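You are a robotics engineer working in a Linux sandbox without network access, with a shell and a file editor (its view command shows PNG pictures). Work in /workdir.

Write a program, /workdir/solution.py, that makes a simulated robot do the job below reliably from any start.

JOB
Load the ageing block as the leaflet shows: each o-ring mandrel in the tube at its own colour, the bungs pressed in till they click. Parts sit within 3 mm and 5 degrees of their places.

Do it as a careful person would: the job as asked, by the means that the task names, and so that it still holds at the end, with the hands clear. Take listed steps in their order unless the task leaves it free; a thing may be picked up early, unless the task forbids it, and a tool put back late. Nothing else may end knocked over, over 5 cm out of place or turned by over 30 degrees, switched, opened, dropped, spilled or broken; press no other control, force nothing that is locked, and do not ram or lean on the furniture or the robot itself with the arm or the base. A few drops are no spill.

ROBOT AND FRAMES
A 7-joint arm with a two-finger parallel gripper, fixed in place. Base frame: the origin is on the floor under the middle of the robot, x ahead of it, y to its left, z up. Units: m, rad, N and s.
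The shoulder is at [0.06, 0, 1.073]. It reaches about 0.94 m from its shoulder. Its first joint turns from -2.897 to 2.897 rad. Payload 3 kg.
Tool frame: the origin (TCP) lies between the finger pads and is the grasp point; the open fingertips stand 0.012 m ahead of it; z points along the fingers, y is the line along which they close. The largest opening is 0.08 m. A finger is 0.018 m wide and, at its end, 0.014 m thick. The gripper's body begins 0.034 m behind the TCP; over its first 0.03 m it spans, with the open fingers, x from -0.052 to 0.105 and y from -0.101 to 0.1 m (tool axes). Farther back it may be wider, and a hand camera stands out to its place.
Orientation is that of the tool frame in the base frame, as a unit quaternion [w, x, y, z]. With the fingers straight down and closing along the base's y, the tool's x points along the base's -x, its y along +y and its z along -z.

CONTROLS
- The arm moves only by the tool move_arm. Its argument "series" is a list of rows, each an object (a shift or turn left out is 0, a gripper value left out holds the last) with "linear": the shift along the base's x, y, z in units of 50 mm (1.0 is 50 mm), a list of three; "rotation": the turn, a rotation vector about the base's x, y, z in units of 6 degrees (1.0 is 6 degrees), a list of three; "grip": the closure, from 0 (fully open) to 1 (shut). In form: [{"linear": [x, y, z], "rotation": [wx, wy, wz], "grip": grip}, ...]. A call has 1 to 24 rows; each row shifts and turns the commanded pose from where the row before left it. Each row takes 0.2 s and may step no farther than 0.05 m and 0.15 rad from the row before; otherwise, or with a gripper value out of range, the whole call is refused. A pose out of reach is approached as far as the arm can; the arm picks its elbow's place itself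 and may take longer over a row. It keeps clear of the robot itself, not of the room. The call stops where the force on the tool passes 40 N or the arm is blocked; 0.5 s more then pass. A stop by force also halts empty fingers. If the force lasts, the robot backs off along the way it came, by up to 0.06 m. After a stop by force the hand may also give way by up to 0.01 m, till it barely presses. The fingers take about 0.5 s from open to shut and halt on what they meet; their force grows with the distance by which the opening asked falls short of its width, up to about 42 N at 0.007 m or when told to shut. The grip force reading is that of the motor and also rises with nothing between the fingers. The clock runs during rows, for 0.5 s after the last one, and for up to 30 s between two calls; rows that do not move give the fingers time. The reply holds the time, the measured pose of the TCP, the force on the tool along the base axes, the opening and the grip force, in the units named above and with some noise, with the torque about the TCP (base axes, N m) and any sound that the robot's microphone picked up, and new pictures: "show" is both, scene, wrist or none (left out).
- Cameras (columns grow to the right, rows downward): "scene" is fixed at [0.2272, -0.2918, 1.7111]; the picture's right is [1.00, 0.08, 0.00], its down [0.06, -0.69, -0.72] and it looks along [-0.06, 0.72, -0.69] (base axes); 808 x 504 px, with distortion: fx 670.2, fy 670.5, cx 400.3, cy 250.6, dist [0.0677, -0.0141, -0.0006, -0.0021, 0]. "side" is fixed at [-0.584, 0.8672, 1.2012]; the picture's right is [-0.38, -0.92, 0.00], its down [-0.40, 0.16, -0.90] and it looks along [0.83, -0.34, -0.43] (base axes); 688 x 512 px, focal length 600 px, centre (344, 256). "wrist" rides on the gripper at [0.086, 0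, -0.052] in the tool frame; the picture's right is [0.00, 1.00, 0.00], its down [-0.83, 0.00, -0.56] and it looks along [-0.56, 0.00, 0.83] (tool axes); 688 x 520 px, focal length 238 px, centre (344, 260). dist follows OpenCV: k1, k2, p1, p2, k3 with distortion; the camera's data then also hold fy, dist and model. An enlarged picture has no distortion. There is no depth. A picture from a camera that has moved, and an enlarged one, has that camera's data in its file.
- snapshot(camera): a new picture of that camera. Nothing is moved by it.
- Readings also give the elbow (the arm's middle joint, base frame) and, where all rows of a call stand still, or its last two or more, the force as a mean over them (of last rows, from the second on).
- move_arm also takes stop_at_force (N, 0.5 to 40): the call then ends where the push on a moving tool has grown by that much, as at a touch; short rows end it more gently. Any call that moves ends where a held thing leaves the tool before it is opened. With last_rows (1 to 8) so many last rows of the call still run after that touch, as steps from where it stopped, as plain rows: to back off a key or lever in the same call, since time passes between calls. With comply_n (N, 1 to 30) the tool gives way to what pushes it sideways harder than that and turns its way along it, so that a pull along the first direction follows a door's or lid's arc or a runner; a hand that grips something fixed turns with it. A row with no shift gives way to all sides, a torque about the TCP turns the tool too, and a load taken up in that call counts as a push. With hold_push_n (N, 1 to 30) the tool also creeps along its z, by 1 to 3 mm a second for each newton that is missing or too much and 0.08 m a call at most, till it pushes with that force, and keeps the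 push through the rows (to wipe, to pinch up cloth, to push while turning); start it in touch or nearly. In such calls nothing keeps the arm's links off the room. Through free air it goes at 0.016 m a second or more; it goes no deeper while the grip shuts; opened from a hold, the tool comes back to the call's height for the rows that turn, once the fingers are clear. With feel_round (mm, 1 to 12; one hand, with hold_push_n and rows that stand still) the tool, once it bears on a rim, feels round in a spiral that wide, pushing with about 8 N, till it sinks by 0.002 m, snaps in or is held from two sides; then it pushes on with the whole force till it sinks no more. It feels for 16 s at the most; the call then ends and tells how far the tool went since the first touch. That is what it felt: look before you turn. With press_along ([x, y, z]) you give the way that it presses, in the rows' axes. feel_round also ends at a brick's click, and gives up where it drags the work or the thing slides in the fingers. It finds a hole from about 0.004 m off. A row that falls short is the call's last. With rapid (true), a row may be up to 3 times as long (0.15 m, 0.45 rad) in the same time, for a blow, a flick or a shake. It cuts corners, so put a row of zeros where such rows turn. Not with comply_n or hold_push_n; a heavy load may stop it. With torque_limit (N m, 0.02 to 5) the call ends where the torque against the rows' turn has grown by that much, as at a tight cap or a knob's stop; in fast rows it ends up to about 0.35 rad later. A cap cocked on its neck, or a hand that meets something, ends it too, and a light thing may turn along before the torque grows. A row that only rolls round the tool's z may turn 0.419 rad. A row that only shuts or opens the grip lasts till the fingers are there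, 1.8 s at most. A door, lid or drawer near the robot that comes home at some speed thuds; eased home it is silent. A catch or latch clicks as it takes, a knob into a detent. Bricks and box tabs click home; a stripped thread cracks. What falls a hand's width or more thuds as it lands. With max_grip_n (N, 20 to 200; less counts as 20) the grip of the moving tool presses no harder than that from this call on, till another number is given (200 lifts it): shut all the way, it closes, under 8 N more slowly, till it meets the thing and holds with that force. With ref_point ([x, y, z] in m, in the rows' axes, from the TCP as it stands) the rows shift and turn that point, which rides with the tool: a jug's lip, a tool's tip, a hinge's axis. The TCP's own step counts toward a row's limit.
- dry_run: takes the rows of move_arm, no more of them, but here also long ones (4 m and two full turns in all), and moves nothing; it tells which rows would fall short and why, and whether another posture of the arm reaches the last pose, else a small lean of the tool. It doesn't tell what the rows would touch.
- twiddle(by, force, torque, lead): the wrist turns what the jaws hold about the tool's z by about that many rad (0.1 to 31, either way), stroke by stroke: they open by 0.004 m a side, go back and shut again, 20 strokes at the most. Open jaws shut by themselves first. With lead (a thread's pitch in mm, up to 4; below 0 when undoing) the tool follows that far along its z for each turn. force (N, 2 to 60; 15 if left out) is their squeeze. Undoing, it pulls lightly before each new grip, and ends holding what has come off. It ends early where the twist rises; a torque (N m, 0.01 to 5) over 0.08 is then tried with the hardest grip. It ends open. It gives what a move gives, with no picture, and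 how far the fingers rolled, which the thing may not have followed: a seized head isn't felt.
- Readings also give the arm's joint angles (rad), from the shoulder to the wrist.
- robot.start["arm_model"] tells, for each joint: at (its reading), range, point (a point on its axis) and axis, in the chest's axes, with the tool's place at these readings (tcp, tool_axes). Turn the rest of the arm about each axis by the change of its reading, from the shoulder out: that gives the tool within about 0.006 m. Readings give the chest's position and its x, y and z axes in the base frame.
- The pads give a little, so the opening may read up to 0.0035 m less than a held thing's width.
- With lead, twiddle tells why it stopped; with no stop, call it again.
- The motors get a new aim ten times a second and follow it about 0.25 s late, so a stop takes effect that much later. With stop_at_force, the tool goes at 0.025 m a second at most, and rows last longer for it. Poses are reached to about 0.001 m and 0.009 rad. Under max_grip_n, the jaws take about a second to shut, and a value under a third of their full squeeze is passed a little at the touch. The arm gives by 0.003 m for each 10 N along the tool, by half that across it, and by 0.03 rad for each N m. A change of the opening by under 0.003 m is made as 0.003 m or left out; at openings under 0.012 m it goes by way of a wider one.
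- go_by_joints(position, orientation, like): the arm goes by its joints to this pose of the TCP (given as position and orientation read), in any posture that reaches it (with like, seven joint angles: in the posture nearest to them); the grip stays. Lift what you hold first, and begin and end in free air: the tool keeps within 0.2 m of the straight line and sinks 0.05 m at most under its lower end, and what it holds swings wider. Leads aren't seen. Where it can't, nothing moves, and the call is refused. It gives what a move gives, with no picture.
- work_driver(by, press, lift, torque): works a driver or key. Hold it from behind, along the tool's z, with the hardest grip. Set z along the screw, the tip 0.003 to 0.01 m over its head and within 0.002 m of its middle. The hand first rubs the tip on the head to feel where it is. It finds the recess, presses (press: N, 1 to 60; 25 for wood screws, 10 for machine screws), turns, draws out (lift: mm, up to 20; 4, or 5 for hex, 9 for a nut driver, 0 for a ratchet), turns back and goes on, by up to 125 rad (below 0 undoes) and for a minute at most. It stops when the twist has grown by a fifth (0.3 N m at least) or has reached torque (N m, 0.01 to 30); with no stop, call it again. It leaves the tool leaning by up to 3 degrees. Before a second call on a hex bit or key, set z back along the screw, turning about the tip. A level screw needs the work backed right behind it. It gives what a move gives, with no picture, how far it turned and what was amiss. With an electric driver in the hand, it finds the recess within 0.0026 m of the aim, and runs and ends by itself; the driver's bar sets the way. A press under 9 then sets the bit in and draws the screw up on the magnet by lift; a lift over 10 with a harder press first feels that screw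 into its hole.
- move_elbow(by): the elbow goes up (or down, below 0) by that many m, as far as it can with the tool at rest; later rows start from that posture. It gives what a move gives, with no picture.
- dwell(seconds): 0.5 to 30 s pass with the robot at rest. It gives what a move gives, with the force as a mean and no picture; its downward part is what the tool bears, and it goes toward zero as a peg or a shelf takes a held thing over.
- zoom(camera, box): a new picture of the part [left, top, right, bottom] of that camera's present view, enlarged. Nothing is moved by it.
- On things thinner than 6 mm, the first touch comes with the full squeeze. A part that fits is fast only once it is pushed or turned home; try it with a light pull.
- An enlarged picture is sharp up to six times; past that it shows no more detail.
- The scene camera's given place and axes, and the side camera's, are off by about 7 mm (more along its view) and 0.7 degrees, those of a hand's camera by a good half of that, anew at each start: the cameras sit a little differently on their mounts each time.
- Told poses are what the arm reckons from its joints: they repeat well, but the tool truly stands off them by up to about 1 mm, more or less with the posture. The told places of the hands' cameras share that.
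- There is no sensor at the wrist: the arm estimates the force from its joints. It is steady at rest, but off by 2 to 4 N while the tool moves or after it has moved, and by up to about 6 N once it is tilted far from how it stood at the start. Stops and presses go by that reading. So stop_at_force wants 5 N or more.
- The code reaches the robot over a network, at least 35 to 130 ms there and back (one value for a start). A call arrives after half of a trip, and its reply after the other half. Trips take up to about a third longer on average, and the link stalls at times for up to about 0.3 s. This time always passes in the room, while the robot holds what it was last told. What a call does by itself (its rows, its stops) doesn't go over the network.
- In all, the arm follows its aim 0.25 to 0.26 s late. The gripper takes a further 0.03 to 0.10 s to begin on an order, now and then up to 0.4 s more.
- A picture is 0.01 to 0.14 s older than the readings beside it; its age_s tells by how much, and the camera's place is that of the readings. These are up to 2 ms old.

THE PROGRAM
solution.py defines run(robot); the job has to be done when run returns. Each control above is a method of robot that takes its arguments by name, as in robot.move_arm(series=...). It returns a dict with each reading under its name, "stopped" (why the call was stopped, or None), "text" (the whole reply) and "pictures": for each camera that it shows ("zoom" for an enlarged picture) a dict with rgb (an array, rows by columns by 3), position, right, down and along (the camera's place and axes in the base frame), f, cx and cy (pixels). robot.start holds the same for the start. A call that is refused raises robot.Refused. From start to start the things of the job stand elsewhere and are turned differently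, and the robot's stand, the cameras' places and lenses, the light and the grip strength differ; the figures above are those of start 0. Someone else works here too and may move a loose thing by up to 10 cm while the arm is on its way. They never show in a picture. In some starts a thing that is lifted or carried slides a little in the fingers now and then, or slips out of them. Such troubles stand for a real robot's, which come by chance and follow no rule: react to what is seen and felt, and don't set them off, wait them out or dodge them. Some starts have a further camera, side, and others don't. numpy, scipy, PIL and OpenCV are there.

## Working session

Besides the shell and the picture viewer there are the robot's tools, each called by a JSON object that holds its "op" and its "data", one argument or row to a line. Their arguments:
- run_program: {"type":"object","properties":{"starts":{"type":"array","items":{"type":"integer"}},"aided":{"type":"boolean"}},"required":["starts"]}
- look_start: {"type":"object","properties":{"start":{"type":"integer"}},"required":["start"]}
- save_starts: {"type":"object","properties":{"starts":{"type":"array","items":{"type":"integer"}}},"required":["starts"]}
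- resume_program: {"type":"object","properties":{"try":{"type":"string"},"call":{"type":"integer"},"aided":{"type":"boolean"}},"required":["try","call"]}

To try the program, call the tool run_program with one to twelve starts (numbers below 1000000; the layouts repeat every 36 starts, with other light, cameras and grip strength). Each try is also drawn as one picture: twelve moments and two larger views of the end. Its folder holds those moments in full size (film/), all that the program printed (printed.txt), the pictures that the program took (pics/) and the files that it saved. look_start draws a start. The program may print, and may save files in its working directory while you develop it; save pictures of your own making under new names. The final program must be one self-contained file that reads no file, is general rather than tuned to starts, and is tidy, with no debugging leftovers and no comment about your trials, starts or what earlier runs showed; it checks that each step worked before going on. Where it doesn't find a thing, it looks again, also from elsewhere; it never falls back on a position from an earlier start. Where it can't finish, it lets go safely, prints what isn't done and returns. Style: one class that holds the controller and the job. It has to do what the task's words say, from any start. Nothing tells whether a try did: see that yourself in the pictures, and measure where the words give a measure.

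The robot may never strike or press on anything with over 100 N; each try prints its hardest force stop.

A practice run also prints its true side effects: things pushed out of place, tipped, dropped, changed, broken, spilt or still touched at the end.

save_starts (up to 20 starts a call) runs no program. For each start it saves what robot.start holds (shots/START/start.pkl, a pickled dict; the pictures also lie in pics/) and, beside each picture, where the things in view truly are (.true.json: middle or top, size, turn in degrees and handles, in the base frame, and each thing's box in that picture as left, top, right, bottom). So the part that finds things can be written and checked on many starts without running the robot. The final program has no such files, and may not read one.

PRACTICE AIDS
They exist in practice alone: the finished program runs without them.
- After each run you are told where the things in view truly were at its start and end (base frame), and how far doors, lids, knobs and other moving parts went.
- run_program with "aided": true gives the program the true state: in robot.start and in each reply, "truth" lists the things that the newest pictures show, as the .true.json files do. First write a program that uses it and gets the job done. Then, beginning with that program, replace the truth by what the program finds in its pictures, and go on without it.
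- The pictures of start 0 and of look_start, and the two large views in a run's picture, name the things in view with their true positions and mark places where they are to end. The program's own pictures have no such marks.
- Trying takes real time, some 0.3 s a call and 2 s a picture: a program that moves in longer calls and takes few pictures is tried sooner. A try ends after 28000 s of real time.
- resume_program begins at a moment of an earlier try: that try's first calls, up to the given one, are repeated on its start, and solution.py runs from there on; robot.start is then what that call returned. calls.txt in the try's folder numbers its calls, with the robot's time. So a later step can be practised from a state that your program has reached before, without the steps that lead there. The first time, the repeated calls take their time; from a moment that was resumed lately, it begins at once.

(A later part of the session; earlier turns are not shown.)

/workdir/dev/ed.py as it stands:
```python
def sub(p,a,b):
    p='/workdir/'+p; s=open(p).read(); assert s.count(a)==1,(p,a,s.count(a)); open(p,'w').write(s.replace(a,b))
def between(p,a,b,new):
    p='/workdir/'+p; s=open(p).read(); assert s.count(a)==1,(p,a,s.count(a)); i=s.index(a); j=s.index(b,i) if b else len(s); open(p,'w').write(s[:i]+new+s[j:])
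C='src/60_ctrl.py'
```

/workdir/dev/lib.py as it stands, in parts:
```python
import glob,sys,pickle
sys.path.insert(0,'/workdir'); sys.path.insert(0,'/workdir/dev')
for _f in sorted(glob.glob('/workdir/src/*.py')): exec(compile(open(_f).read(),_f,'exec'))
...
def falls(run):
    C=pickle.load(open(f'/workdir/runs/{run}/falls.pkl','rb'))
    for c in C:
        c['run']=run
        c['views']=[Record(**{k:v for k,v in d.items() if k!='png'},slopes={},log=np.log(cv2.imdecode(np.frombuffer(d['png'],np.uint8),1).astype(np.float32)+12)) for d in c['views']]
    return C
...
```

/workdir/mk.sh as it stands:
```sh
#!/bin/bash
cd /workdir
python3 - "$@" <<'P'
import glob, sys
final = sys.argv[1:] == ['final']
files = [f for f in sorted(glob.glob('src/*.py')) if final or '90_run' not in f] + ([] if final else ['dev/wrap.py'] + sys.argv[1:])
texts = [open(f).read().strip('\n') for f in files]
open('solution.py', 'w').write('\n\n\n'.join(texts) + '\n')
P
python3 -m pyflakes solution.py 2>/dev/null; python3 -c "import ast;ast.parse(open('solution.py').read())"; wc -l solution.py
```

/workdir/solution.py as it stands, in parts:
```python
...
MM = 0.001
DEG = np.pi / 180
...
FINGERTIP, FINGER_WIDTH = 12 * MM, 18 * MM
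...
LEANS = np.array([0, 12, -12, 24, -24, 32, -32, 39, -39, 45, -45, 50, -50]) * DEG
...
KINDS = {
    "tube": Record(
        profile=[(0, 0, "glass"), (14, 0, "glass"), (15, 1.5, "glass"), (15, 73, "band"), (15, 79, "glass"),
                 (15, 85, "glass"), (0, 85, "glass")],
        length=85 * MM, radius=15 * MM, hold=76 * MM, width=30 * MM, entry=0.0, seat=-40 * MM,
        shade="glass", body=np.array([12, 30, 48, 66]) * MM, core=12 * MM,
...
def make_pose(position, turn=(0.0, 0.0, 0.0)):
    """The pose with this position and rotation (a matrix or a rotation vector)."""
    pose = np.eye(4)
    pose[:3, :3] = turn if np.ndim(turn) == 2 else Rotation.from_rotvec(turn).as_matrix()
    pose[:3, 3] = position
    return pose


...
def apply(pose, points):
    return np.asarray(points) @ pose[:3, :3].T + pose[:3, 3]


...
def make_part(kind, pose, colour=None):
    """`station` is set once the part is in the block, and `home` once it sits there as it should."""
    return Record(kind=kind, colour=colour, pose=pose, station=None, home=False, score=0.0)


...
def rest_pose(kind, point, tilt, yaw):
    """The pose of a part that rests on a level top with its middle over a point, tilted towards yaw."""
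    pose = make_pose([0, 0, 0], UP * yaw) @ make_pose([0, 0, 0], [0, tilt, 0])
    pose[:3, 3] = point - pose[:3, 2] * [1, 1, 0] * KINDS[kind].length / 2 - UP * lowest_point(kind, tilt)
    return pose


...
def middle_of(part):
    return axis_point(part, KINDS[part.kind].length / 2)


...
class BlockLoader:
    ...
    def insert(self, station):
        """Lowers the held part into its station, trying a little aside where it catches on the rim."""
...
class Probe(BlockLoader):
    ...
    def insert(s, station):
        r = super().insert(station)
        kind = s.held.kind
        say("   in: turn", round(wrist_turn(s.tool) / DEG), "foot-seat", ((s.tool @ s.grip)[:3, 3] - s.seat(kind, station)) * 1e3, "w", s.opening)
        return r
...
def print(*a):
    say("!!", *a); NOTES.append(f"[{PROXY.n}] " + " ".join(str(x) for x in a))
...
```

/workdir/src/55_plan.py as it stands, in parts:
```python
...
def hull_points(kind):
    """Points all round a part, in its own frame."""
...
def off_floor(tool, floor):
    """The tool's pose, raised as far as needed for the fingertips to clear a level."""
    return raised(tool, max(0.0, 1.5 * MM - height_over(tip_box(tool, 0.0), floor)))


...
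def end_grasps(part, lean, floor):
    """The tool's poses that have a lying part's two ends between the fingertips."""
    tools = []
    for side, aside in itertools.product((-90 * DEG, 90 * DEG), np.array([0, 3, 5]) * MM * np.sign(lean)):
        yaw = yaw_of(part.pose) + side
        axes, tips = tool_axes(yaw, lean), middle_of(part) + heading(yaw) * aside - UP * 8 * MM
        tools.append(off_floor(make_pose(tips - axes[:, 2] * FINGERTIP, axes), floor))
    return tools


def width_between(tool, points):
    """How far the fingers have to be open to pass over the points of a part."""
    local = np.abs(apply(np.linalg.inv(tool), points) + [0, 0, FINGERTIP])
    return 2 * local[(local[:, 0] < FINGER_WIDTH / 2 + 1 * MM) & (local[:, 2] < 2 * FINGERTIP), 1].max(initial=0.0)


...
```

```bash
cd /workdir && grep -v "^   \(block\|elbow\)" runs/087_start271/detail.txt | awk '/pipe slipped/{f=1} f' | grep -v "not seated" | head -90 | cut -c1-170
```

```text
!! Setback: the pipe slipped out of the fingers.
   pipe#387 0.13 dfoot [ 2.3 -2.6 -1.1] dtop [ 2.3 -2.6 -1.1]
   pipe#391 0.06 dfoot [ 1.9 -1.6 -2. ] dtop [ 1.9 -1.6 -2. ]
   pipe#395 0.14 dfoot [ 0.2 -2.6  2.1] dtop [ 0.2 -2.6  2.1]
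   askew pipe 0.18 foot-entry [  4.9   6.6 -15.8] tilt 34 middle [649.8 471.9 852.7] s 11.5
bench ['tube', 'pipe'] pip:0.58 pip:0.58 pip:0.56 call 409
   lead pipe 0.36 [306.8 134.4 739.6] tilt 82 yaw -90
   lead pipe 0.35 [306.8 137.4 737.6] tilt 93 yaw -90
   lead pipe 0.33 [306.8 137.4 739.6] tilt 82 yaw 90
   lead pipe 0.32 [590.3 351.9 737.6] tilt 93 yaw -96
inspect [582.1 343.7 730.7] missing [('pipe', None)]
   found pipe None 0.57 [589.3 382.7 737.6] tilt 89 yaw 103
   -> True calls 409 417 s 46
pipe 0 tilt 0 call 418 t 641.0: at [449. 243. 736.] turn -2 lean 12 hold [ 0.  0. 54.] open 24 plan s 13.9
   pipe#421 0.85 dfoot [-0.4  1.1 -0.1] dtop [-0.4  1.1 -0.1]
   pipe#425 0.80 dfoot [ 1.1  0.8 -0.2] dtop [ 1.1  0.8 -0.2]
   held#431 0.70 dfoot [ 1.   0.  -0.2] dtop [ 1.   0.  -0.2]
   held#431 0.70 dfoot [ 1.   0.  -0.2] dtop [ 1.   0.  -0.2]
   held#431 0.71 dfoot [-1.1 -0.   0.1] dtop [ 0.9 -0.  -0.3]
   held#431 0.71 dfoot [-0.9 -0.   0.1] dtop [ 0.9 -0.  -0.3]
   bung#431 0.87 dfoot [-0.2 -1.  -0. ] dtop [-0.3 -1.1 -0. ]
   held#433 0.70 dfoot [-1.1 -0.1  0.2] dtop [-1.1 -0.1  0.2]
   held#433 0.71 dfoot [-1.3 -0.1  0.4] dtop [-1.3 -0.1  0.4]
   held#433 0.73 dfoot [ 0.1 -0.   0.2] dtop [-2.  -0.1  0.7]
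   held#433 0.73 dfoot [ 0.1 -0.1  0.2] dtop [-2.1 -0.1  0.7]
   in: turn -28 foot-seat [ 0.4 -0.2  0.2] w 0.0076
   pipe#440 0.73 dfoot [ 2.  -0.5 -1.1] dtop [ 2.  -0.5 -1.1]
pipe 1 tilt 0 call 441 t 700.2: at [439. 200. 736.] turn 2 lean 0 hold [ 0.  0. 52.] open 24 plan s 0.3
   pipe#444 0.88 dfoot [-0.3 -0.3 -0.1] dtop [-0.3 -0.3 -0.1]
   pipe#448 0.80 dfoot [-0.2 -0.1 -0.2] dtop [-0.2 -0.  -0.2]
   held#453 0.79 dfoot [ 0.1 -0.   0. ] dtop [ 0.1 -0.   0. ]
   held#453 0.78 dfoot [-0.2 -0.   0.4] dtop [-0.2 -0.   0.4]
   held#453 0.81 dfoot [-0.7 -0.   1.1] dtop [-2.  -0.1  1.1]
   held#453 0.81 dfoot [-0.7 -0.   1. ] dtop [-1.7 -0.   1. ]
   bung#453 0.85 dfoot [-0.7  0.2 -0. ] dtop [-0.7  0.2 -0. ]
   held#455 0.69 dfoot [0.4 0.  0. ] dtop [0.4 0.  0. ]
   held#455 0.69 dfoot [0.1 0.1 0.2] dtop [0.1 0.  0.2]
   held#455 0.75 dfoot [-1.3  0.   2. ] dtop [-4.4 -0.   2.1]
   held#455 0.76 dfoot [-1.3  0.   2. ] dtop [-4.2 -0.   2. ]
   in: turn -25 foot-seat [-0.5 -0.8  0.1] w 0.0076
   pipe#462 0.83 dfoot [ 0.7 -0.6 -1.4] dtop [ 0.7 -0.6 -1.4]
pipe 2 tilt 0 call 463 t 728.8: at [484. 190. 736.] turn -4 lean 0 hold [ 0.  0. 52.] open 24 plan s 0.3
   pipe#466 0.87 dfoot [-0.3  0.1 -0.1] dtop [-0.3  0.1 -0.1]
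   pipe#471 0.85 dfoot [ 0.9  0.3 -0.2] dtop [ 0.9  0.3 -0.2]
   held#478 0.72 dfoot [0.7 0.1 0. ] dtop [0.7 0.1 0. ]
   held#478 0.74 dfoot [0.4 0.1 0.1] dtop [0.4 0.1 0.1]
   held#478 0.73 dfoot [-0.2  0.   1.1] dtop [-1.9  0.   1.1]
   held#478 0.73 dfoot [-0.3  0.   1.1] dtop [-1.9  0.   1.1]
   bung#478 0.86 dfoot [ 0.2  0.3 -0. ] dtop [ 0.2  0.3 -0. ]
   held#480 0.74 dfoot [ 0.  -0.1 -0. ] dtop [ 0.  -0.1 -0. ]
   held#480 0.74 dfoot [ 0.3 -0.1 -0.2] dtop [ 0.3 -0.1 -0.2]
   held#480 0.76 dfoot [-0.6 -0.1  1. ] dtop [-2.4 -0.1  1. ]
   held#480 0.76 dfoot [-0.6 -0.1  1. ] dtop [-2.4 -0.1  1. ]
   in: turn -21 foot-seat [ 1.1 -0.1 -0.3] w 0.0079
   pipe#485 0.79 dfoot [ 2.  -0.2 -1.8] dtop [ 2.1 -0.2 -1.8]
pipe 3 tilt 89 call 486 t 757.5: at [596. 353. 737.] turn 157 lean -50 hold [-9. 14. 31.] open 33 plan s 10.9
   pipe#490 0.65 dfoot [-1.   2.5 -0. ] dtop [-3.  2. -0.]
   pipe#494 0.63 dfoot [ 2.9 -1.4  0.1] dtop [ 2.9 -1.4 -0.1]
!! Setback: the fingers didn't close on the pipe.
   pipe#502 0.20 dfoot [-1.6  2.1  2. ] dtop [-1.6  2.1  2. ]
   pipe#505 0.28 dfoot [-2.4 -1.4  2.1] dtop [-2.4 -1.4  2.1]
   pipe#510 0.12 dfoot [-1.3 -1.4  0.9] dtop [-1.3 -1.4  0.9]
   askew pipe 0.26 foot-entry [  6.2   2.5 -12.2] tilt 32 middle [638.7 315.8 856.7] s 8.3
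bench ['tube', 'pipe']  call 523
   lead pipe 0.35 [591.2 376.5 737.6] tilt 93 yaw -98
   lead pipe 0.34 [313.7 133.5 739.6] tilt 82 yaw -94
   lead pipe 0.33 [591.2 369.  737.6] tilt 93 yaw 86
   lead pipe 0.33 [315.2 135.  737.6] tilt 93 yaw -102
inspect [582.1 343.7 730.7] missing [('pipe', None)]
   found pipe None 0.7 [597.8 409.2 737.2] tilt 88 yaw 80
   -> True calls 523 531 s 45
pipe 3 tilt 88 call 532 t 852.5: at [592. 379. 736.] turn -48 lean 24 hold [-10.  10.  31.] open 67 plan s 17.4
   pipe#535 0.56 dfoot [ 2.8 -0.6  0.2] dtop [-0.6 -0.  -0.2]
   pipe#540 0.55 dfoot [ 5.1 -1.   0.1] dtop [-2.5 -0.5 -0. ]
put down call 542
   held#545 0.31 dfoot [0.5 0.  1.2] dtop [0.5 0.  1.2]
   held#545 0.33 dfoot [ -0.6 -14.   -1.4] dtop [ -0.6 -14.   -1.4]
   held#545 0.33 dfoot [0.  0.1 0. ] dtop [0.9 0.1 1.9]
   held#545 0.44 dfoot [ -5.1  -3.8 -11.2] dtop [ -5.6  -3.8 -12.3]
   rest [448.2 342.8 739.2] tilt 93
pipe 3 tilt 93 call 551 t 909.5: at [448. 343. 739.] turn 44 lean -45 hold [-11.   0.  54.] open 24 plan s 0.3
   pipe#555 0.32 dfoot [-10.3   4.4  -0. ] dtop [6.6 2.1 0. ]
!! Setback: the pipe isn't where it was.
   pipe#558 0.20 dfoot [-2.   1.8  2.2] dtop [-2.   1.8  2.2]
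   pipe#562 0.25 dfoot [-2.6 -2.7 -2.1] dtop [-2.6 -2.7 -2.1]
   pipe#566 0.13 dfoot [-1.  -0.7  2.2] dtop [-1.  -0.7  2.2]
   askew pipe 0.27 foot-entry [ 6.9 -2.1 -9.4] tilt 35 middle [638.5 312.9 858.8] s 7.7
bench ['tube', 'pipe']  call 579
   lead pipe 0.35 [446.7 376.8 737.6] tilt 93 yaw 78
   lead pipe 0.29 [646.3 526.6 737.6] tilt 93 yaw -168
```

```bash
cd /workdir && cat > /tmp/p.py <<'E'
import sys; sys.path.insert(0,'/workdir/dev')
from ed import *
sub('src/55_plan.py','''        tools.append(off_floor(make_pose(tips - axes[:, 2] * FINGERTIP, axes), floor))
    return tools
''','''        tools.append(off_floor(make_pose(tips - axes[:, 2] * FINGERTIP, axes), floor))
    itself = apply(part.pose, hull_points(part.kind))
    return [tool for tool in tools if width_between(tool, itself) > KINDS[part.kind].length - 2 * MM]
''')
E
python3 /tmp/p.py; cat > /tmp/t.py <<'E'
import sys,time; sys.path.insert(0,'/workdir/dev')
from lib import *
for kind in KINDS:
    p=make_part(kind,rest_pose(kind,np.array([.5,.1,.73]),KINDS[kind].falls[0]*DEG,.3)); it=apply(p.pose,hull_points(kind))
    print(kind,[(round(l/DEG),[(int(width_between(t,it)*1e3),int(apply(np.linalg.inv(t),middle_of(p))[2]*1e3)) for t in end_grasps(p,l,.73)[:3]]) for l in LEANS[[0,1,3,5,7,9,11]]])
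E
python3 /tmp/t.py; ./mk.sh final && python3 dev/lint.py && cp solution.py final_v5.py && ./mk.sh
```

```text
tube [(0, [(85, 4), (85, 4), (85, 4)]), (12, [(85, 4), (85, 4), (85, 5)]), (24, [(85, 4), (85, 5), (85, 6)]), (32, [(85, 5), (85, 6), (85, 7)]), (39, [(85, 5), (85, 7), (85, 9)]), (45, [(85, 6), (85, 9), (85, 10)]), (50, [(85, 7), (85, 10), (85, 11)])]
mandrel [(0, [(64, 4), (64, 4), (64, 4)]), (12, [(64, 4), (64, 4), (64, 5)]), (24, [(64, 6), (64, 7), (64, 8)]), (32, [(64, 7), (64, 9), (64, 10)]), (39, [(64, 8), (64, 10), (64, 11)]), (45, [(64, 9), (64, 11), (64, 12)]), (50, [(64, 9), (64, 12), (64, 13)])]
bung [(0, [(24, 4), (24, 4), (24, 4)]), (12, [(24, 4), (24, 4), (24, 5)]), (24, [(24, 4), (24, 5), (24, 6)]), (32, [(24, 5), (24, 6), (24, 7)]), (39, [(24, 5), (24, 7), (24, 8)]), (45, [(24, 6), (24, 8), (24, 9)]), (50, [(24, 6), (24, 9), (24, 10)])]
pipe [(0, [(62, 6), (62, 6), (62, 6)]), (12, [(62, 8), (62, 9), (62, 9)]), (24, [(62, 10), (62, 11), (62, 12)]), (32, [(62, 11), (62, 13), (62, 14)]), (39, [(62, 12), (62, 14), (61, 15)]), (45, [(62, 12), (61, 14), (61, 16)]), (50, [(62, 13), (61, 15), (61, 16)])]
2024 solution.py
unused in free_hand {'attempt'}
once: ['__init__']
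self undefined set() self unused set()
long [] blank3 0
2168 solution.py
```

```bash
cd /workdir && cat > /tmp/p.py <<'E'
import sys; sys.path.insert(0,'/workdir/dev')
from ed import *
sub('src/55_plan.py','''    itself = apply(part.pose, hull_points(part.kind))
    return [tool for tool in tools if width_between(tool, itself) > KINDS[part.kind].length - 2 * MM]
''','''    return [tool for tool in tools if (middle_of(part) - tool[:3, 3]) @ tool[:3, 2] < FINGERTIP + 1.5 * MM]
''')
E
python3 /tmp/p.py; python3 /tmp/t.py | tail -1; ./mk.sh final && python3 dev/lint.py && cp solution.py final_v5.py && ./mk.sh
```

```text
pipe [(0, [(62, 6), (62, 6), (62, 6)]), (12, [(62, 8), (62, 9), (62, 9)]), (24, [(62, 10), (62, 11), (62, 12)]), (32, [(62, 11), (62, 13), (62, 11)]), (39, [(62, 12), (62, 12)]), (45, [(62, 12), (62, 12)]), (50, [(62, 13), (62, 13)])]
2023 solution.py
unused in free_hand {'attempt'}
once: ['__init__']
self undefined set() self unused set()
long [] blank3 0
2167 solution.py
```

{"op": "run_program", "data": {
  "starts": [278,279,280,281,282,283,284,285,286,287,288,289]
}}

```text
start 278: the program ran to its end; ended at 585 s after 402 calls; force stops 0; side effects: none; picture: runs/089_start278/film.png
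truly, at the start (base frame, m): ageing block middle [0.543, 0.35, 0.757], turned -103.0 degrees; ageing tube middle [0.374, 0.673, 0.772], turned -10.0 degrees; ageing tube middle [0.403, 0.438, 0.772], turned -7.0 degrees; ageing tube middle [0.493, 0.609, 0.776], turned 2.0 degrees; ageing tube middle [0.495, 0.546, 0.776], turned 2.0 degrees; o-ring mandrel middle [0.599, 0.152, 0.762], turned 74.0 degrees; o-ring mandrel middle [0.356, 0.275, 0.762], turned 93.0 degrees; o-ring mandrel middle [0.54, 0.001, 0.762], turned -160.0 degrees; o-ring mandrel middle [0.388, 0.058, 0.762], turned -5.0 degrees; vent pipe middle [0.43, 0.156, 0.766], turned 13.0 degrees; vent pipe middle [0.44, 0.111, 0.766], turned 13.0 degrees; vent pipe middle [0.475, 0.166, 0.766], turned 13.0 degrees; vent pipe middle [0.485, 0.121, 0.766], turned 13.0 degrees; bored bung middle [0.392, 0.339, 0.742], turned 76.0 degrees; bored bung middle [0.346, 0.412, 0.742], turned -149.0 degrees; bored bung middle [0.428, 0.264, 0.742], turned 168.0 degrees
truly, at the end (base frame, m): ageing block middle [0.543, 0.35, 0.757], turned -103.0 degrees; ageing tube middle [0.533, 0.265, 0.787], turned 34.0 degrees; ageing tube middle [0.559, 0.375, 0.787], turned 71.0 degrees; ageing tube middle [0.545, 0.32, 0.787], turned 47.0 degrees; ageing tube middle [0.572, 0.431, 0.787], turned 100.0 degrees; o-ring mandrel middle [0.571, 0.432, 0.781], turned -90.0 degrees; o-ring mandrel middle [0.558, 0.375, 0.781], turned -169.0 degrees; o-ring mandrel middle [0.544, 0.32, 0.781], turned -95.0 degrees; o-ring mandrel middle [0.533, 0.264, 0.781], turned 68.0 degrees; vent pipe middle [0.571, 0.431, 0.856], turned -32.0 degrees; vent pipe middle [0.558, 0.376, 0.856], turned -1.0 degrees; vent pipe middle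 [0.545, 0.32, 0.856], turned -31.0 degrees; vent pipe middle [0.532, 0.265, 0.856], turned -9.0 degrees; bored bung middle [0.559, 0.375, 0.83], turned 161.0 degrees; bored bung middle [0.572, 0.431, 0.83], turned 10.0 degrees; bored bung middle [0.533, 0.265, 0.83], turned -56.0 degrees

loaded 16 clicked 4 calls 402 real 806

start 279: the program ran to its end; ended at 568 s after 405 calls; force stops 0; side effects: none; picture: runs/089_start279/film.png
truly, at the start (base frame, m): ageing block middle [0.218, 0.543, 0.757], turned -61.0 degrees; ageing tube middle [-0.127, 0.713, 0.772], turned -178.0 degrees; ageing tube middle [-0.048, 0.549, 0.772], turned -64.0 degrees; ageing tube middle [0.05, 0.723, 0.772], turned 79.0 degrees; ageing tube middle [0.086, 0.648, 0.772], turned -88.0 degrees; o-ring mandrel middle [0.344, 0.402, 0.762], turned -104.0 degrees; o-ring mandrel middle [0.329, 0.266, 0.762], turned -54.0 degrees; o-ring mandrel middle [0.404, 0.317, 0.762], turned 122.0 degrees; o-ring mandrel middle [0.195, 0.26, 0.762], turned -171.0 degrees; vent pipe middle [0.192, 0.344, 0.766], turned 53.0 degrees; vent pipe middle [0.228, 0.316, 0.766], turned 53.0 degrees; vent pipe middle [0.219, 0.38, 0.766], turned 53.0 degrees; vent pipe middle [0.256, 0.353, 0.766], turned 53.0 degrees; bored bung middle [0.081, 0.417, 0.742], turned 39.0 degrees; bored bung middle [0.102, 0.507, 0.742], turned -170.0 degrees; bored bung middle [0.171, 0.429, 0.742], turned 48.0 degrees
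truly, at the end (base frame, m): ageing block middle [0.218, 0.543, 0.757], turned -61.0 degrees; ageing tube middle [0.239, 0.522, 0.787], turned -122.0 degrees; ageing tube middle [0.211, 0.573, 0.787], turned -66.0 degrees; ageing tube middle [0.185, 0.622, 0.787], turned 99.0 degrees; ageing tube middle [0.266, 0.472, 0.787], turned -54.0 degrees; o-ring mandrel middle [0.184, 0.623, 0.781], turned -128.0 degrees; o-ring mandrel middle [0.212, 0.572, 0.781], turned -21.0 degrees; o-ring mandrel middle [0.239, 0.522, 0.781], turned -155.0 degrees; o-ring mandrel middle [0.266, 0.472, 0.781], turned -136.0 degrees; vent pipe middle [0.184, 0.622, 0.856], turned 10.0 degrees; vent pipe middle [0.212, 0.573, 0.856], turned 41.0 degrees; vent pipe middle [0.239, 0.522, 0.857], turned 10.0 degrees; vent pipe middle [0.266, 0.472, 0.856], turned 36.0 degrees; bored bung middle [0.185, 0.622, 0.83], turned 99.0 degrees; bored bung middle [0.211, 0.573, 0.83], turned -66.0 degrees; bored bung middle [0.266, 0.472, 0.83], turned -144.0 degrees

loaded 16 clicked 4 calls 405 real 743

start 280: the program ran to its end; ended at 572 s after 398 calls; force stops 0; side effects: none; picture: runs/089_start280/film.png
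truly, at the start (base frame, m): ageing block middle [0.462, 0.601, 0.757], turned -38.0 degrees; ageing tube middle [0.108, 0.693, 0.772], turned 48.0 degrees; ageing tube middle [0.187, 0.563, 0.772], turned -133.0 degrees; ageing tube middle [0.196, 0.785, 0.772], turned 5.0 degrees; ageing tube middle [0.327, 0.579, 0.772], turned -29.0 degrees; o-ring mandrel middle [0.622, 0.461, 0.762], turned -36.0 degrees; o-ring mandrel middle [0.557, 0.279, 0.762], turned -112.0 degrees; o-ring mandrel middle [0.598, 0.338, 0.762], turned -142.0 degrees; o-ring mandrel middle [0.679, 0.354, 0.762], turned -13.0 degrees; vent pipe middle [0.435, 0.321, 0.766], turned 65.0 degrees; vent pipe middle [0.477, 0.301, 0.766], turned 65.0 degrees; vent pipe middle [0.455, 0.363, 0.766], turned 65.0 degrees; vent pipe middle [0.497, 0.343, 0.766], turned 65.0 degrees; bored bung middle [0.406, 0.507, 0.742], turned -10.0 degrees; bored bung middle [0.279, 0.508, 0.742], turned 158.0 degrees; bored bung middle [0.422, 0.432, 0.742], turned 109.0 degrees
truly, at the end (base frame, m): ageing block middle [0.462, 0.601, 0.757], turned -38.0 degrees; ageing tube middle [0.445, 0.626, 0.787], turned 3.0 degrees; ageing tube middle [0.4, 0.66, 0.787], turned -46.0 degrees; ageing tube middle [0.535, 0.555, 0.787], turned 52.0 degrees; ageing tube middle [0.49, 0.59, 0.787], turned -63.0 degrees; o-ring mandrel middle [0.401, 0.659, 0.781], turned 71.0 degrees; o-ring mandrel middle [0.445, 0.625, 0.781], turned -75.0 degrees; o-ring mandrel middle [0.49, 0.589, 0.781], turned -107.0 degrees; o-ring mandrel middle [0.535, 0.556, 0.781], turned 13.0 degrees; vent pipe middle [0.444, 0.626, 0.856], turned 78.0 degrees; vent pipe middle [0.4, 0.66, 0.856], turned 35.0 degrees; vent pipe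 middle [0.535, 0.555, 0.856], turned 72.0 degrees; vent pipe middle [0.49, 0.59, 0.856], turned 95.0 degrees; bored bung middle [0.49, 0.59, 0.83], turned 27.0 degrees; bored bung middle [0.445, 0.626, 0.83], turned -177.0 degrees; bored bung middle [0.535, 0.555, 0.83], turned 142.0 degrees

loaded 16 clicked 4 calls 398 real 784

start 281: the program ran to its end; ended at 579 s after 415 calls; force stops 0; side effects: none; picture: runs/089_start281/film.png
truly, at the start (base frame, m): ageing block middle [0.417, 0.608, 0.757], turned -38.0 degrees; ageing tube middle [0.049, 0.696, 0.776], turned 52.0 degrees; ageing tube middle [0.238, 0.64, 0.772], turned 92.0 degrees; ageing tube middle [0.213, 0.824, 0.772], turned 40.0 degrees; ageing tube middle [0.253, 0.755, 0.772], turned -156.0 degrees; o-ring mandrel middle [0.3, 0.37, 0.762], turned -50.0 degrees; o-ring mandrel middle [0.382, 0.353, 0.762], turned -23.0 degrees; o-ring mandrel middle [0.504, 0.378, 0.762], turned -134.0 degrees; o-ring mandrel middle [0.467, 0.422, 0.762], turned 65.0 degrees; vent pipe middle [0.353, 0.484, 0.766], turned 19.0 degrees; vent pipe middle [0.368, 0.44, 0.766], turned 19.0 degrees; vent pipe middle [0.396, 0.499, 0.766], turned 19.0 degrees; vent pipe middle [0.411, 0.455, 0.766], turned 19.0 degrees; bored bung middle [0.167, 0.532, 0.742], turned -127.0 degrees; bored bung middle [0.266, 0.569, 0.742], turned 80.0 degrees; bored bung middle [0.243, 0.495, 0.742], turned -11.0 degrees
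truly, at the end (base frame, m): ageing block middle [0.417, 0.608, 0.757], turned -38.0 degrees; ageing tube middle [0.355, 0.667, 0.787], turned -171.0 degrees; ageing tube middle [0.4, 0.632, 0.787], turned 72.0 degrees; ageing tube middle [0.49, 0.562, 0.787], turned -153.0 degrees; ageing tube middle [0.445, 0.598, 0.787], turned -46.0 degrees; o-ring mandrel middle [0.355, 0.667, 0.781], turned 132.0 degrees; o-ring mandrel middle [0.399, 0.633, 0.781], turned -8.0 degrees; o-ring mandrel middle [0.445, 0.597, 0.781], turned 11.0 degrees; o-ring mandrel middle [0.49, 0.562, 0.781], turned -143.0 degrees; vent pipe middle [0.354, 0.667, 0.856], turned 15.0 degrees; vent pipe middle [0.489, 0.562, 0.856], turned 6.0 degrees; vent pipe middle [0.399, 0.632, 0.856], turned 16.0 degrees; vent pipe middle [0.445, 0.598, 0.856], turned 29.0 degrees; bored bung middle [0.4, 0.632, 0.83], turned -108.0 degrees; bored bung middle [0.355, 0.667, 0.83], turned -81.0 degrees; bored bung middle [0.49, 0.562, 0.83], turned 117.0 degrees

loaded 16 clicked 4 calls 415 real 828

start 282: the program ran to its end; ended at 556 s after 396 calls; force stops 0; side effects: none; picture: runs/089_start282/film.png
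truly, at the start (base frame, m): ageing block middle [0.386, 0.652, 0.757], turned -26.0 degrees; ageing tube middle [0.126, 0.638, 0.772], turned -175.0 degrees; ageing tube middle [0.163, 0.683, 0.776], turned 45.0 degrees; ageing tube middle [0.234, 0.804, 0.772], turned -176.0 degrees; ageing tube middle [0.208, 0.728, 0.776], turned 45.0 degrees; o-ring mandrel middle [0.608, 0.451, 0.762], turned 20.0 degrees; o-ring mandrel middle [0.468, 0.381, 0.762], turned 153.0 degrees; o-ring mandrel middle [0.559, 0.42, 0.762], turned 7.0 degrees; o-ring mandrel middle [0.537, 0.315, 0.762], turned 137.0 degrees; vent pipe middle [0.462, 0.47, 0.766], turned 48.0 degrees; vent pipe middle [0.496, 0.439, 0.766], turned 48.0 degrees; vent pipe middle [0.492, 0.504, 0.766], turned 48.0 degrees; vent pipe middle [0.527, 0.473, 0.766], turned 48.0 degrees; bored bung middle [0.242, 0.616, 0.742], turned 178.0 degrees; bored bung middle [0.333, 0.539, 0.742], turned 127.0 degrees; bored bung middle [0.401, 0.457, 0.742], turned -55.0 degrees
truly, at the end (base frame, m): ageing block middle [0.386, 0.652, 0.757], turned -26.0 degrees; ageing tube middle [0.416, 0.647, 0.787], turned 172.0 degrees; ageing tube middle [0.365, 0.672, 0.787], turned 83.0 degrees; ageing tube middle [0.467, 0.622, 0.787], turned -53.0 degrees; ageing tube middle [0.314, 0.698, 0.787], turned 73.0 degrees; o-ring mandrel middle [0.314, 0.699, 0.781], turned -33.0 degrees; o-ring mandrel middle [0.364, 0.672, 0.781], turned -64.0 degrees; o-ring mandrel middle [0.416, 0.647, 0.781], turned 80.0 degrees; o-ring mandrel middle [0.467, 0.622, 0.781], turned -121.0 degrees; vent pipe middle [0.467, 0.623, 0.856], turned 57.0 degrees; vent pipe middle [0.415, 0.646, 0.856], turned 101.0 degrees; vent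 pipe middle [0.364, 0.672, 0.856], turned 67.0 degrees; vent pipe middle [0.314, 0.697, 0.856], turned 110.0 degrees; bored bung middle [0.467, 0.622, 0.83], turned -143.0 degrees; bored bung middle [0.314, 0.698, 0.83], turned -107.0 degrees; bored bung middle [0.365, 0.672, 0.83], turned -7.0 degrees

loaded 16 clicked 4 calls 396 real 757

start 283: the program ran to its end; ended at 573 s after 420 calls; force stops 0; side effects: none; picture: runs/089_start283/film.png
truly, at the start (base frame, m): ageing block middle [0.571, 0.291, 0.757], turned 126.0 degrees; ageing tube middle [0.38, 0.498, 0.772], turned 58.0 degrees; ageing tube middle [0.358, 0.413, 0.772], turned -14.0 degrees; ageing tube middle [0.526, 0.573, 0.776], turned 30.0 degrees; ageing tube middle [0.558, 0.517, 0.776], turned 30.0 degrees; o-ring mandrel middle [0.562, 0.073, 0.762], turned -142.0 degrees; o-ring mandrel middle [0.458, -0.014, 0.762], turned 10.0 degrees; o-ring mandrel middle [0.468, 0.032, 0.762], turned -101.0 degrees; o-ring mandrel middle [0.399, -0.05, 0.762], turned 101.0 degrees; vent pipe middle [0.462, 0.143, 0.766], turned -1.0 degrees; vent pipe middle [0.461, 0.097, 0.766], turned -1.0 degrees; vent pipe middle [0.508, 0.141, 0.766], turned -1.0 degrees; vent pipe middle [0.507, 0.095, 0.766], turned -1.0 degrees; bored bung middle [0.415, 0.384, 0.742], turned -16.0 degrees; bored bung middle [0.389, 0.289, 0.742], turned -146.0 degrees; bored bung middle [0.4, 0.189, 0.742], turned -179.0 degrees
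truly, at the end (base frame, m): ageing block middle [0.571, 0.291, 0.757], turned 126.0 degrees; ageing tube middle [0.614, 0.216, 0.787], turned 62.0 degrees; ageing tube middle [0.58, 0.262, 0.787], turned -23.0 degrees; ageing tube middle [0.546, 0.308, 0.787], turned 118.0 degrees; ageing tube middle [0.513, 0.354, 0.787], turned -127.0 degrees; o-ring mandrel middle [0.614, 0.216, 0.781], turned -130.0 degrees; o-ring mandrel middle [0.58, 0.263, 0.781], turned 67.0 degrees; o-ring mandrel middle [0.546, 0.308, 0.781], turned 13.0 degrees; o-ring mandrel middle [0.513, 0.355, 0.781], turned -24.0 degrees; vent pipe middle [0.614, 0.216, 0.856], turned -15.0 degrees; vent pipe middle [0.581, 0.262, 0.856], turned 15.0 degrees; vent pipe middle [0.547, 0.308, 0.856], turned -15.0 degrees; vent pipe middle [0.512, 0.354, 0.856], turned 25.0 degrees; bored bung middle [0.546, 0.308, 0.83], turned 118.0 degrees; bored bung middle [0.58, 0.262, 0.83], turned -113.0 degrees; bored bung middle [0.513, 0.354, 0.83], turned 53.0 degrees
[204] Setback: the mandrel isn't seen in its place.
loaded 16 clicked 4 calls 420 real 783

start 284: the program ran to its end; ended at 678 s after 469 calls; force stops 0; side effects: none; picture: runs/089_start284/film.png
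truly, at the start (base frame, m): ageing block middle [0.331, 0.596, 0.757], turned 166.0 degrees; ageing tube middle [0.0, 0.66, 0.772], turned -88.0 degrees; ageing tube middle [0.103, 0.556, 0.772], turned 101.0 degrees; ageing tube middle [0.089, 0.774, 0.776], turned 41.0 degrees; ageing tube middle [0.132, 0.726, 0.776], turned 41.0 degrees; o-ring mandrel middle [0.517, 0.337, 0.762], turned 141.0 degrees; o-ring mandrel middle [0.419, 0.29, 0.762], turned 129.0 degrees; o-ring mandrel middle [0.359, 0.247, 0.762], turned 172.0 degrees; o-ring mandrel middle [0.517, 0.266, 0.762], turned -164.0 degrees; vent pipe middle [0.396, 0.44, 0.766], turned 22.0 degrees; vent pipe middle [0.413, 0.397, 0.766], turned 22.0 degrees; vent pipe middle [0.438, 0.457, 0.766], turned 22.0 degrees; vent pipe middle [0.455, 0.414, 0.766], turned 22.0 degrees; bored bung middle [0.178, 0.563, 0.742], turned -46.0 degrees; bored bung middle [0.145, 0.493, 0.742], turned -157.0 degrees; bored bung middle [0.199, 0.411, 0.742], turned -110.0 degrees
truly, at the end (base frame, m): ageing block middle [0.331, 0.596, 0.757], turned 166.0 degrees; ageing tube middle [0.301, 0.594, 0.787], turned 57.0 degrees; ageing tube middle [0.356, 0.58, 0.787], turned 90.0 degrees; ageing tube middle [0.245, 0.608, 0.787], turned 2.0 degrees; ageing tube middle [0.411, 0.567, 0.787], turned -159.0 degrees; o-ring mandrel middle [0.411, 0.567, 0.781], turned -35.0 degrees; o-ring mandrel middle [0.356, 0.58, 0.781], turned -171.0 degrees; o-ring mandrel middle [0.301, 0.593, 0.781], turned 53.0 degrees; o-ring mandrel middle [0.245, 0.609, 0.781], turned -92.0 degrees; vent pipe middle [0.411, 0.567, 0.856], turned 16.0 degrees; vent pipe middle [0.356, 0.581, 0.856], turned 42.0 degrees; vent pipe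 middle [0.245, 0.608, 0.856], turned 25.0 degrees; vent pipe middle [0.3, 0.593, 0.856], turned 27.0 degrees; bored bung middle [0.245, 0.608, 0.83], turned 92.0 degrees; bored bung middle [0.301, 0.594, 0.83], turned 57.0 degrees; bored bung middle [0.411, 0.567, 0.83], turned 21.0 degrees
[205] Setback: a bung isn't where it was.
loaded 16 clicked 4 calls 469 real 910

start 285: the program ran to its end; ended at 563 s after 410 calls; force stops 0; side effects: none; picture: runs/089_start285/film.png
truly, at the start (base frame, m): ageing block middle [0.349, 0.581, 0.757], turned -47.0 degrees; ageing tube middle [0.009, 0.649, 0.776], turned 50.0 degrees; ageing tube middle [0.163, 0.623, 0.772], turned -57.0 degrees; ageing tube middle [0.044, 0.81, 0.772], turned -168.0 degrees; ageing tube middle [0.199, 0.499, 0.772], turned 78.0 degrees; o-ring mandrel middle [0.484, 0.477, 0.762], turned -78.0 degrees; o-ring mandrel middle [0.465, 0.362, 0.762], turned -17.0 degrees; o-ring mandrel middle [0.543, 0.368, 0.762], turned -69.0 degrees; o-ring mandrel middle [0.45, 0.282, 0.762], turned 52.0 degrees; vent pipe middle [0.366, 0.398, 0.766], turned 44.0 degrees; vent pipe middle [0.398, 0.365, 0.766], turned 44.0 degrees; vent pipe middle [0.399, 0.43, 0.766], turned 44.0 degrees; vent pipe middle [0.431, 0.398, 0.766], turned 44.0 degrees; bored bung middle [0.221, 0.569, 0.742], turned 77.0 degrees; bored bung middle [0.237, 0.433, 0.742], turned -88.0 degrees; bored bung middle [0.127, 0.455, 0.742], turned -21.0 degrees
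truly, at the end (base frame, m): ageing block middle [0.349, 0.581, 0.757], turned -47.0 degrees; ageing tube middle [0.374, 0.566, 0.787], turned 120.0 degrees; ageing tube middle [0.297, 0.65, 0.787], turned -31.0 degrees; ageing tube middle [0.413, 0.524, 0.787], turned -163.0 degrees; ageing tube middle [0.336, 0.608, 0.787], turned 108.0 degrees; o-ring mandrel middle [0.297, 0.651, 0.781], turned -55.0 degrees; o-ring mandrel middle [0.336, 0.609, 0.781], turned 33.0 degrees; o-ring mandrel middle [0.375, 0.566, 0.781], turned -8.0 degrees; o-ring mandrel middle [0.413, 0.525, 0.781], turned 94.0 degrees; vent pipe middle [0.297, 0.65, 0.856], turned 22.0 degrees; vent pipe middle [0.336, 0.607, 0.856], turned 51.0 degrees; vent pipe middle [0.374, 0.566, 0.856], turned 13.0 degrees; vent pipe middle [0.413, 0.524, 0.856], turned 41.0 degrees; bored bung middle [0.374, 0.566, 0.83], turned -150.0 degrees; bored bung middle [0.336, 0.608, 0.83], turned 18.0 degrees; bored bung middle [0.297, 0.65, 0.83], turned 59.0 degrees

loaded 16 clicked 4 calls 410 real 771

start 286: the program ran to its end; ended at 642 s after 451 calls; force stops 0; side effects: none; picture: runs/089_start286/film.png
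truly, at the start (base frame, m): ageing block middle [0.771, 0.306, 0.757], turned -75.0 degrees; ageing tube middle [0.516, 0.546, 0.772], turned 127.0 degrees; ageing tube middle [0.598, 0.518, 0.776], turned 0.0 degrees; ageing tube middle [0.584, 0.661, 0.772], turned -34.0 degrees; ageing tube middle [0.782, 0.49, 0.772], turned -140.0 degrees; o-ring mandrel middle [0.563, 0.181, 0.762], turned 37.0 degrees; o-ring mandrel middle [0.534, 0.034, 0.762], turned 158.0 degrees; o-ring mandrel middle [0.715, -0.022, 0.762], turned 83.0 degrees; o-ring mandrel middle [0.672, 0.067, 0.762], turned 78.0 degrees; vent pipe middle [0.724, 0.128, 0.766], turned -6.0 degrees; vent pipe middle [0.72, 0.083, 0.766], turned -6.0 degrees; vent pipe middle [0.77, 0.124, 0.766], turned -6.0 degrees; vent pipe middle [0.765, 0.078, 0.766], turned -6.0 degrees; bored bung middle [0.564, 0.346, 0.742], turned -171.0 degrees; bored bung middle [0.623, 0.382, 0.742], turned 109.0 degrees; bored bung middle [0.569, 0.249, 0.742], turned -6.0 degrees
truly, at the end (base frame, m): ageing block middle [0.771, 0.306, 0.757], turned -75.0 degrees; ageing tube middle [0.758, 0.391, 0.787], turned -82.0 degrees; ageing tube middle [0.772, 0.336, 0.787], turned -36.0 degrees; ageing tube middle [0.786, 0.28, 0.787], turned -139.0 degrees; ageing tube middle [0.801, 0.226, 0.787], turned 134.0 degrees; o-ring mandrel middle [0.757, 0.392, 0.781], turned -142.0 degrees; o-ring mandrel middle [0.772, 0.336, 0.781], turned 90.0 degrees; o-ring mandrel middle [0.786, 0.28, 0.781], turned -12.0 degrees; o-ring mandrel middle [0.801, 0.227, 0.781], turned 84.0 degrees; vent pipe middle [0.757, 0.391, 0.856], turned -31.0 degrees; vent pipe middle [0.772, 0.336, 0.856], turned 9.0 degrees; vent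 pipe middle [0.787, 0.28, 0.856], turned -25.0 degrees; vent pipe middle [0.801, 0.226, 0.856], turned 5.0 degrees; bored bung middle [0.801, 0.226, 0.83], turned 134.0 degrees; bored bung middle [0.786, 0.28, 0.83], turned -49.0 degrees; bored bung middle [0.772, 0.336, 0.83], turned -36.0 degrees
[239] Setback: the bung slipped out of the fingers.
loaded 16 clicked 4 calls 451 real 881

start 287: the program ran to its end; ended at 551 s after 402 calls; force stops 0; side effects: none; picture: runs/089_start287/film.png
truly, at the start (base frame, m): ageing block middle [0.255, 0.686, 0.757], turned -58.0 degrees; ageing tube middle [-0.045, 0.652, 0.772], turned -30.0 degrees; ageing tube middle [0.1, 0.58, 0.772], turned 97.0 degrees; ageing tube middle [0.13, 0.814, 0.772], turned -86.0 degrees; ageing tube middle [0.067, 0.728, 0.776], turned 45.0 degrees; o-ring mandrel middle [0.373, 0.572, 0.762], turned 98.0 degrees; o-ring mandrel middle [0.246, 0.534, 0.762], turned -89.0 degrees; o-ring mandrel middle [0.449, 0.564, 0.762], turned -13.0 degrees; o-ring mandrel middle [0.376, 0.322, 0.762], turned -114.0 degrees; vent pipe middle [0.282, 0.456, 0.766], turned 45.0 degrees; vent pipe middle [0.315, 0.423, 0.766], turned 45.0 degrees; vent pipe middle [0.315, 0.489, 0.766], turned 45.0 degrees; vent pipe middle [0.347, 0.456, 0.766], turned 45.0 degrees; bored bung middle [0.036, 0.555, 0.742], turned -98.0 degrees; bored bung middle [0.198, 0.584, 0.742], turned 174.0 degrees; bored bung middle [0.128, 0.469, 0.742], turned -14.0 degrees
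truly, at the end (base frame, m): ageing block middle [0.255, 0.686, 0.757], turned -58.0 degrees; ageing tube middle [0.248, 0.714, 0.787], turned -25.0 degrees; ageing tube middle [0.278, 0.666, 0.787], turned 96.0 degrees; ageing tube middle [0.307, 0.617, 0.787], turned 40.0 degrees; ageing tube middle [0.219, 0.764, 0.787], turned 61.0 degrees; o-ring mandrel middle [0.218, 0.763, 0.781], turned 117.0 degrees; o-ring mandrel middle [0.248, 0.715, 0.781], turned -101.0 degrees; o-ring mandrel middle [0.278, 0.667, 0.781], turned -37.0 degrees; o-ring mandrel middle [0.307, 0.617, 0.781], turned 33.0 degrees; vent pipe middle [0.218, 0.764, 0.856], turned 5.0 degrees; vent pipe middle [0.248, 0.714, 0.856], turned 35.0 degrees; vent pipe middle [0.278, 0.666, 0.856], turned 13.0 degrees; vent pipe middle [0.307, 0.617, 0.856], turned 35.0 degrees; bored bung middle [0.248, 0.714, 0.83], turned -25.0 degrees; bored bung middle [0.307, 0.617, 0.83], turned 40.0 degrees; bored bung middle [0.219, 0.764, 0.83], turned 61.0 degrees

loaded 16 clicked 4 calls 402 real 785

start 288: the program ran to its end; ended at 556 s after 412 calls; force stops 0; side effects: none; picture: runs/089_start288/film.png
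truly, at the start (base frame, m): ageing block middle [0.205, 0.624, 0.757], turned -33.0 degrees; ageing tube middle [-0.149, 0.755, 0.772], turned 0.0 degrees; ageing tube middle [0.018, 0.573, 0.772], turned -115.0 degrees; ageing tube middle [0.026, 0.82, 0.776], turned 64.0 degrees; ageing tube middle [0.084, 0.793, 0.776], turned 64.0 degrees; o-ring mandrel middle [0.413, 0.41, 0.762], turned 16.0 degrees; o-ring mandrel middle [0.256, 0.331, 0.762], turned 50.0 degrees; o-ring mandrel middle [0.385, 0.359, 0.762], turned -17.0 degrees; o-ring mandrel middle [0.336, 0.336, 0.762], turned 86.0 degrees; vent pipe middle [0.274, 0.464, 0.766], turned 49.0 degrees; vent pipe middle [0.308, 0.434, 0.766], turned 49.0 degrees; vent pipe middle [0.304, 0.499, 0.766], turned 49.0 degrees; vent pipe middle [0.339, 0.469, 0.766], turned 49.0 degrees; bored bung middle [0.087, 0.56, 0.742], turned 27.0 degrees; bored bung middle [0.141, 0.424, 0.742], turned 150.0 degrees; bored bung middle [0.062, 0.617, 0.742], turned -122.0 degrees
truly, at the end (base frame, m): ageing block middle [0.205, 0.624, 0.757], turned -33.0 degrees; ageing tube middle [0.187, 0.647, 0.787], turned 72.0 degrees; ageing tube middle [0.139, 0.679, 0.787], turned -107.0 degrees; ageing tube middle [0.281, 0.584, 0.787], turned 98.0 degrees; ageing tube middle [0.234, 0.616, 0.787], turned 41.0 degrees; o-ring mandrel middle [0.14, 0.679, 0.781], turned 71.0 degrees; o-ring mandrel middle [0.187, 0.647, 0.781], turned 129.0 degrees; o-ring mandrel middle [0.234, 0.616, 0.781], turned 1.0 degrees; o-ring mandrel middle [0.282, 0.584, 0.781], turned 146.0 degrees; vent pipe middle [0.139, 0.678, 0.856], turned 27.0 degrees; vent pipe middle [0.187, 0.647, 0.856], turned 57.0 degrees; vent pipe middle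 [0.234, 0.615, 0.856], turned 25.0 degrees; vent pipe middle [0.28, 0.584, 0.856], turned 93.0 degrees; bored bung middle [0.234, 0.616, 0.83], turned 131.0 degrees; bored bung middle [0.139, 0.679, 0.83], turned -107.0 degrees; bored bung middle [0.281, 0.584, 0.83], turned 8.0 degrees

loaded 16 clicked 4 calls 412 real 785

start 289: the program ran to its end; ended at 575 s after 419 calls; force stops 0; side effects: none; picture: runs/089_start289/film.png
truly, at the start (base frame, m): ageing block middle [0.256, 0.603, 0.757], turned -40.0 degrees; ageing tube middle [-0.061, 0.652, 0.772], turned 7.0 degrees; ageing tube middle [0.047, 0.599, 0.772], turned 59.0 degrees; ageing tube middle [0.002, 0.779, 0.776], turned 61.0 degrees; ageing tube middle [0.094, 0.776, 0.772], turned 129.0 degrees; o-ring mandrel middle [0.41, 0.512, 0.762], turned 118.0 degrees; o-ring mandrel middle [0.179, 0.432, 0.762], turned -51.0 degrees; o-ring mandrel middle [0.452, 0.439, 0.762], turned -21.0 degrees; o-ring mandrel middle [0.292, 0.323, 0.762], turned 9.0 degrees; vent pipe middle [0.269, 0.414, 0.766], turned 44.0 degrees; vent pipe middle [0.301, 0.381, 0.766], turned 44.0 degrees; vent pipe middle [0.302, 0.446, 0.766], turned 44.0 degrees; vent pipe middle [0.334, 0.413, 0.766], turned 44.0 degrees; bored bung middle [0.174, 0.516, 0.742], turned 101.0 degrees; bored bung middle [0.129, 0.462, 0.742], turned 102.0 degrees; bored bung middle [0.242, 0.463, 0.742], turned -164.0 degrees
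truly, at the end (base frame, m): ageing block middle [0.256, 0.603, 0.757], turned -40.0 degrees; ageing tube middle [0.196, 0.664, 0.787], turned 17.0 degrees; ageing tube middle [0.24, 0.629, 0.787], turned -172.0 degrees; ageing tube middle [0.327, 0.556, 0.787], turned 117.0 degrees; ageing tube middle [0.283, 0.592, 0.787], turned -142.0 degrees; o-ring mandrel middle [0.196, 0.664, 0.781], turned -153.0 degrees; o-ring mandrel middle [0.239, 0.629, 0.781], turned 54.0 degrees; o-ring mandrel middle [0.283, 0.591, 0.781], turned 62.0 degrees; o-ring mandrel middle [0.326, 0.555, 0.781], turned 43.0 degrees; vent pipe middle [0.196, 0.664, 0.856], turned 32.0 degrees; vent pipe middle [0.239, 0.628, 0.856], turned 45.0 degrees; vent pipe middle [0.283, 0.592, 0.856], turned 23.0 degrees; vent pipe middle [0.327, 0.555, 0.856], turned 45.0 degrees; bored bung middle [0.239, 0.629, 0.83], turned -82.0 degrees; bored bung middle [0.196, 0.664, 0.83], turned -163.0 degrees; bored bung middle [0.327, 0.556, 0.83], turned 27.0 degrees

loaded 16 clicked 4 calls 419 real 794
```

```bash
cd /workdir; ls runs/089_start283; grep -B6 -A8 "isn't seen" runs/089_start283/detail.txt | grep -v elbow | head -24 | cut -c1-150
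```

```text
calls.txt
detail.txt
film
film.png
log.pkl
pics
printed.txt
solution.py
texts.txt
   held#199 0.71 dfoot [-0.5 -0.2  0.3] dtop [-0.5 -0.3  0.3]
   held#199 0.70 dfoot [-0.4 -0.2  0.9] dtop [-1.5 -0.3  1. ]
   held#199 0.71 dfoot [-0.4 -0.2  0.3] dtop [-0.5 -0.2  0.3]
   in: turn 2 foot-seat [-0.2  0.1 33.8] w 0.0129
   mandrel#204 0.27 dfoot [ 0.2  0.9 -0. ] dtop [ 0.2  0.9 -0. ]
   not seated mandrel 3
!! Setback: the mandrel isn't seen in its place.
   block#206 0.84 d [0.  0.3 0. ]
   mandrel#207 0.43 dfoot [ 1.8  1.6 -2.1] dtop [ 1.8  1.6 -2.1]
bung 0 tilt 0 call 208 t 293.5: at [378.  49. 730.] turn 1 lean 0 hold [ 0.  0. 22.] open 49 plan s 0.4
   bung#211 0.85 dfoot [-0.3  0.3 -0.4] dtop [-0.3  0.3 -0.4]
   bung#215 0.81 dfoot [ 0.3 -0.  -0.4] dtop [ 0.3 -0.  -0.4]
   block#219 0.76 d [-0.6  0.1  0. ]
   held#220 0.73 dfoot [-1.7 -0.3  0. ] dtop [-1.7 -0.4  0. ]
   held#220 0.74 dfoot [-2.6 -0.3  0.5] dtop [-2.6 -0.4  0.5]
--
   held#413 0.77 dfoot [ 0.2  0.  -0.3] dtop [ 0.2 -0.  -0.3]
   held#413 0.77 dfoot [-0.5 -0.   0.8] dtop [-2.7 -0.1  0.9]
   held#413 0.77 dfoot [-0.4 -0.   0.8] dtop [-2.6 -0.1  0.8]
   in: turn 2 foot-seat [ 0.4  0.2 -0.8] w 0.0078
   pipe#418 0.80 dfoot [ 0.3  0.4 -1.5] dtop [ 0.2  0.4 -1.5]
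[204] Setback: the mandrel isn't seen in its place.
```

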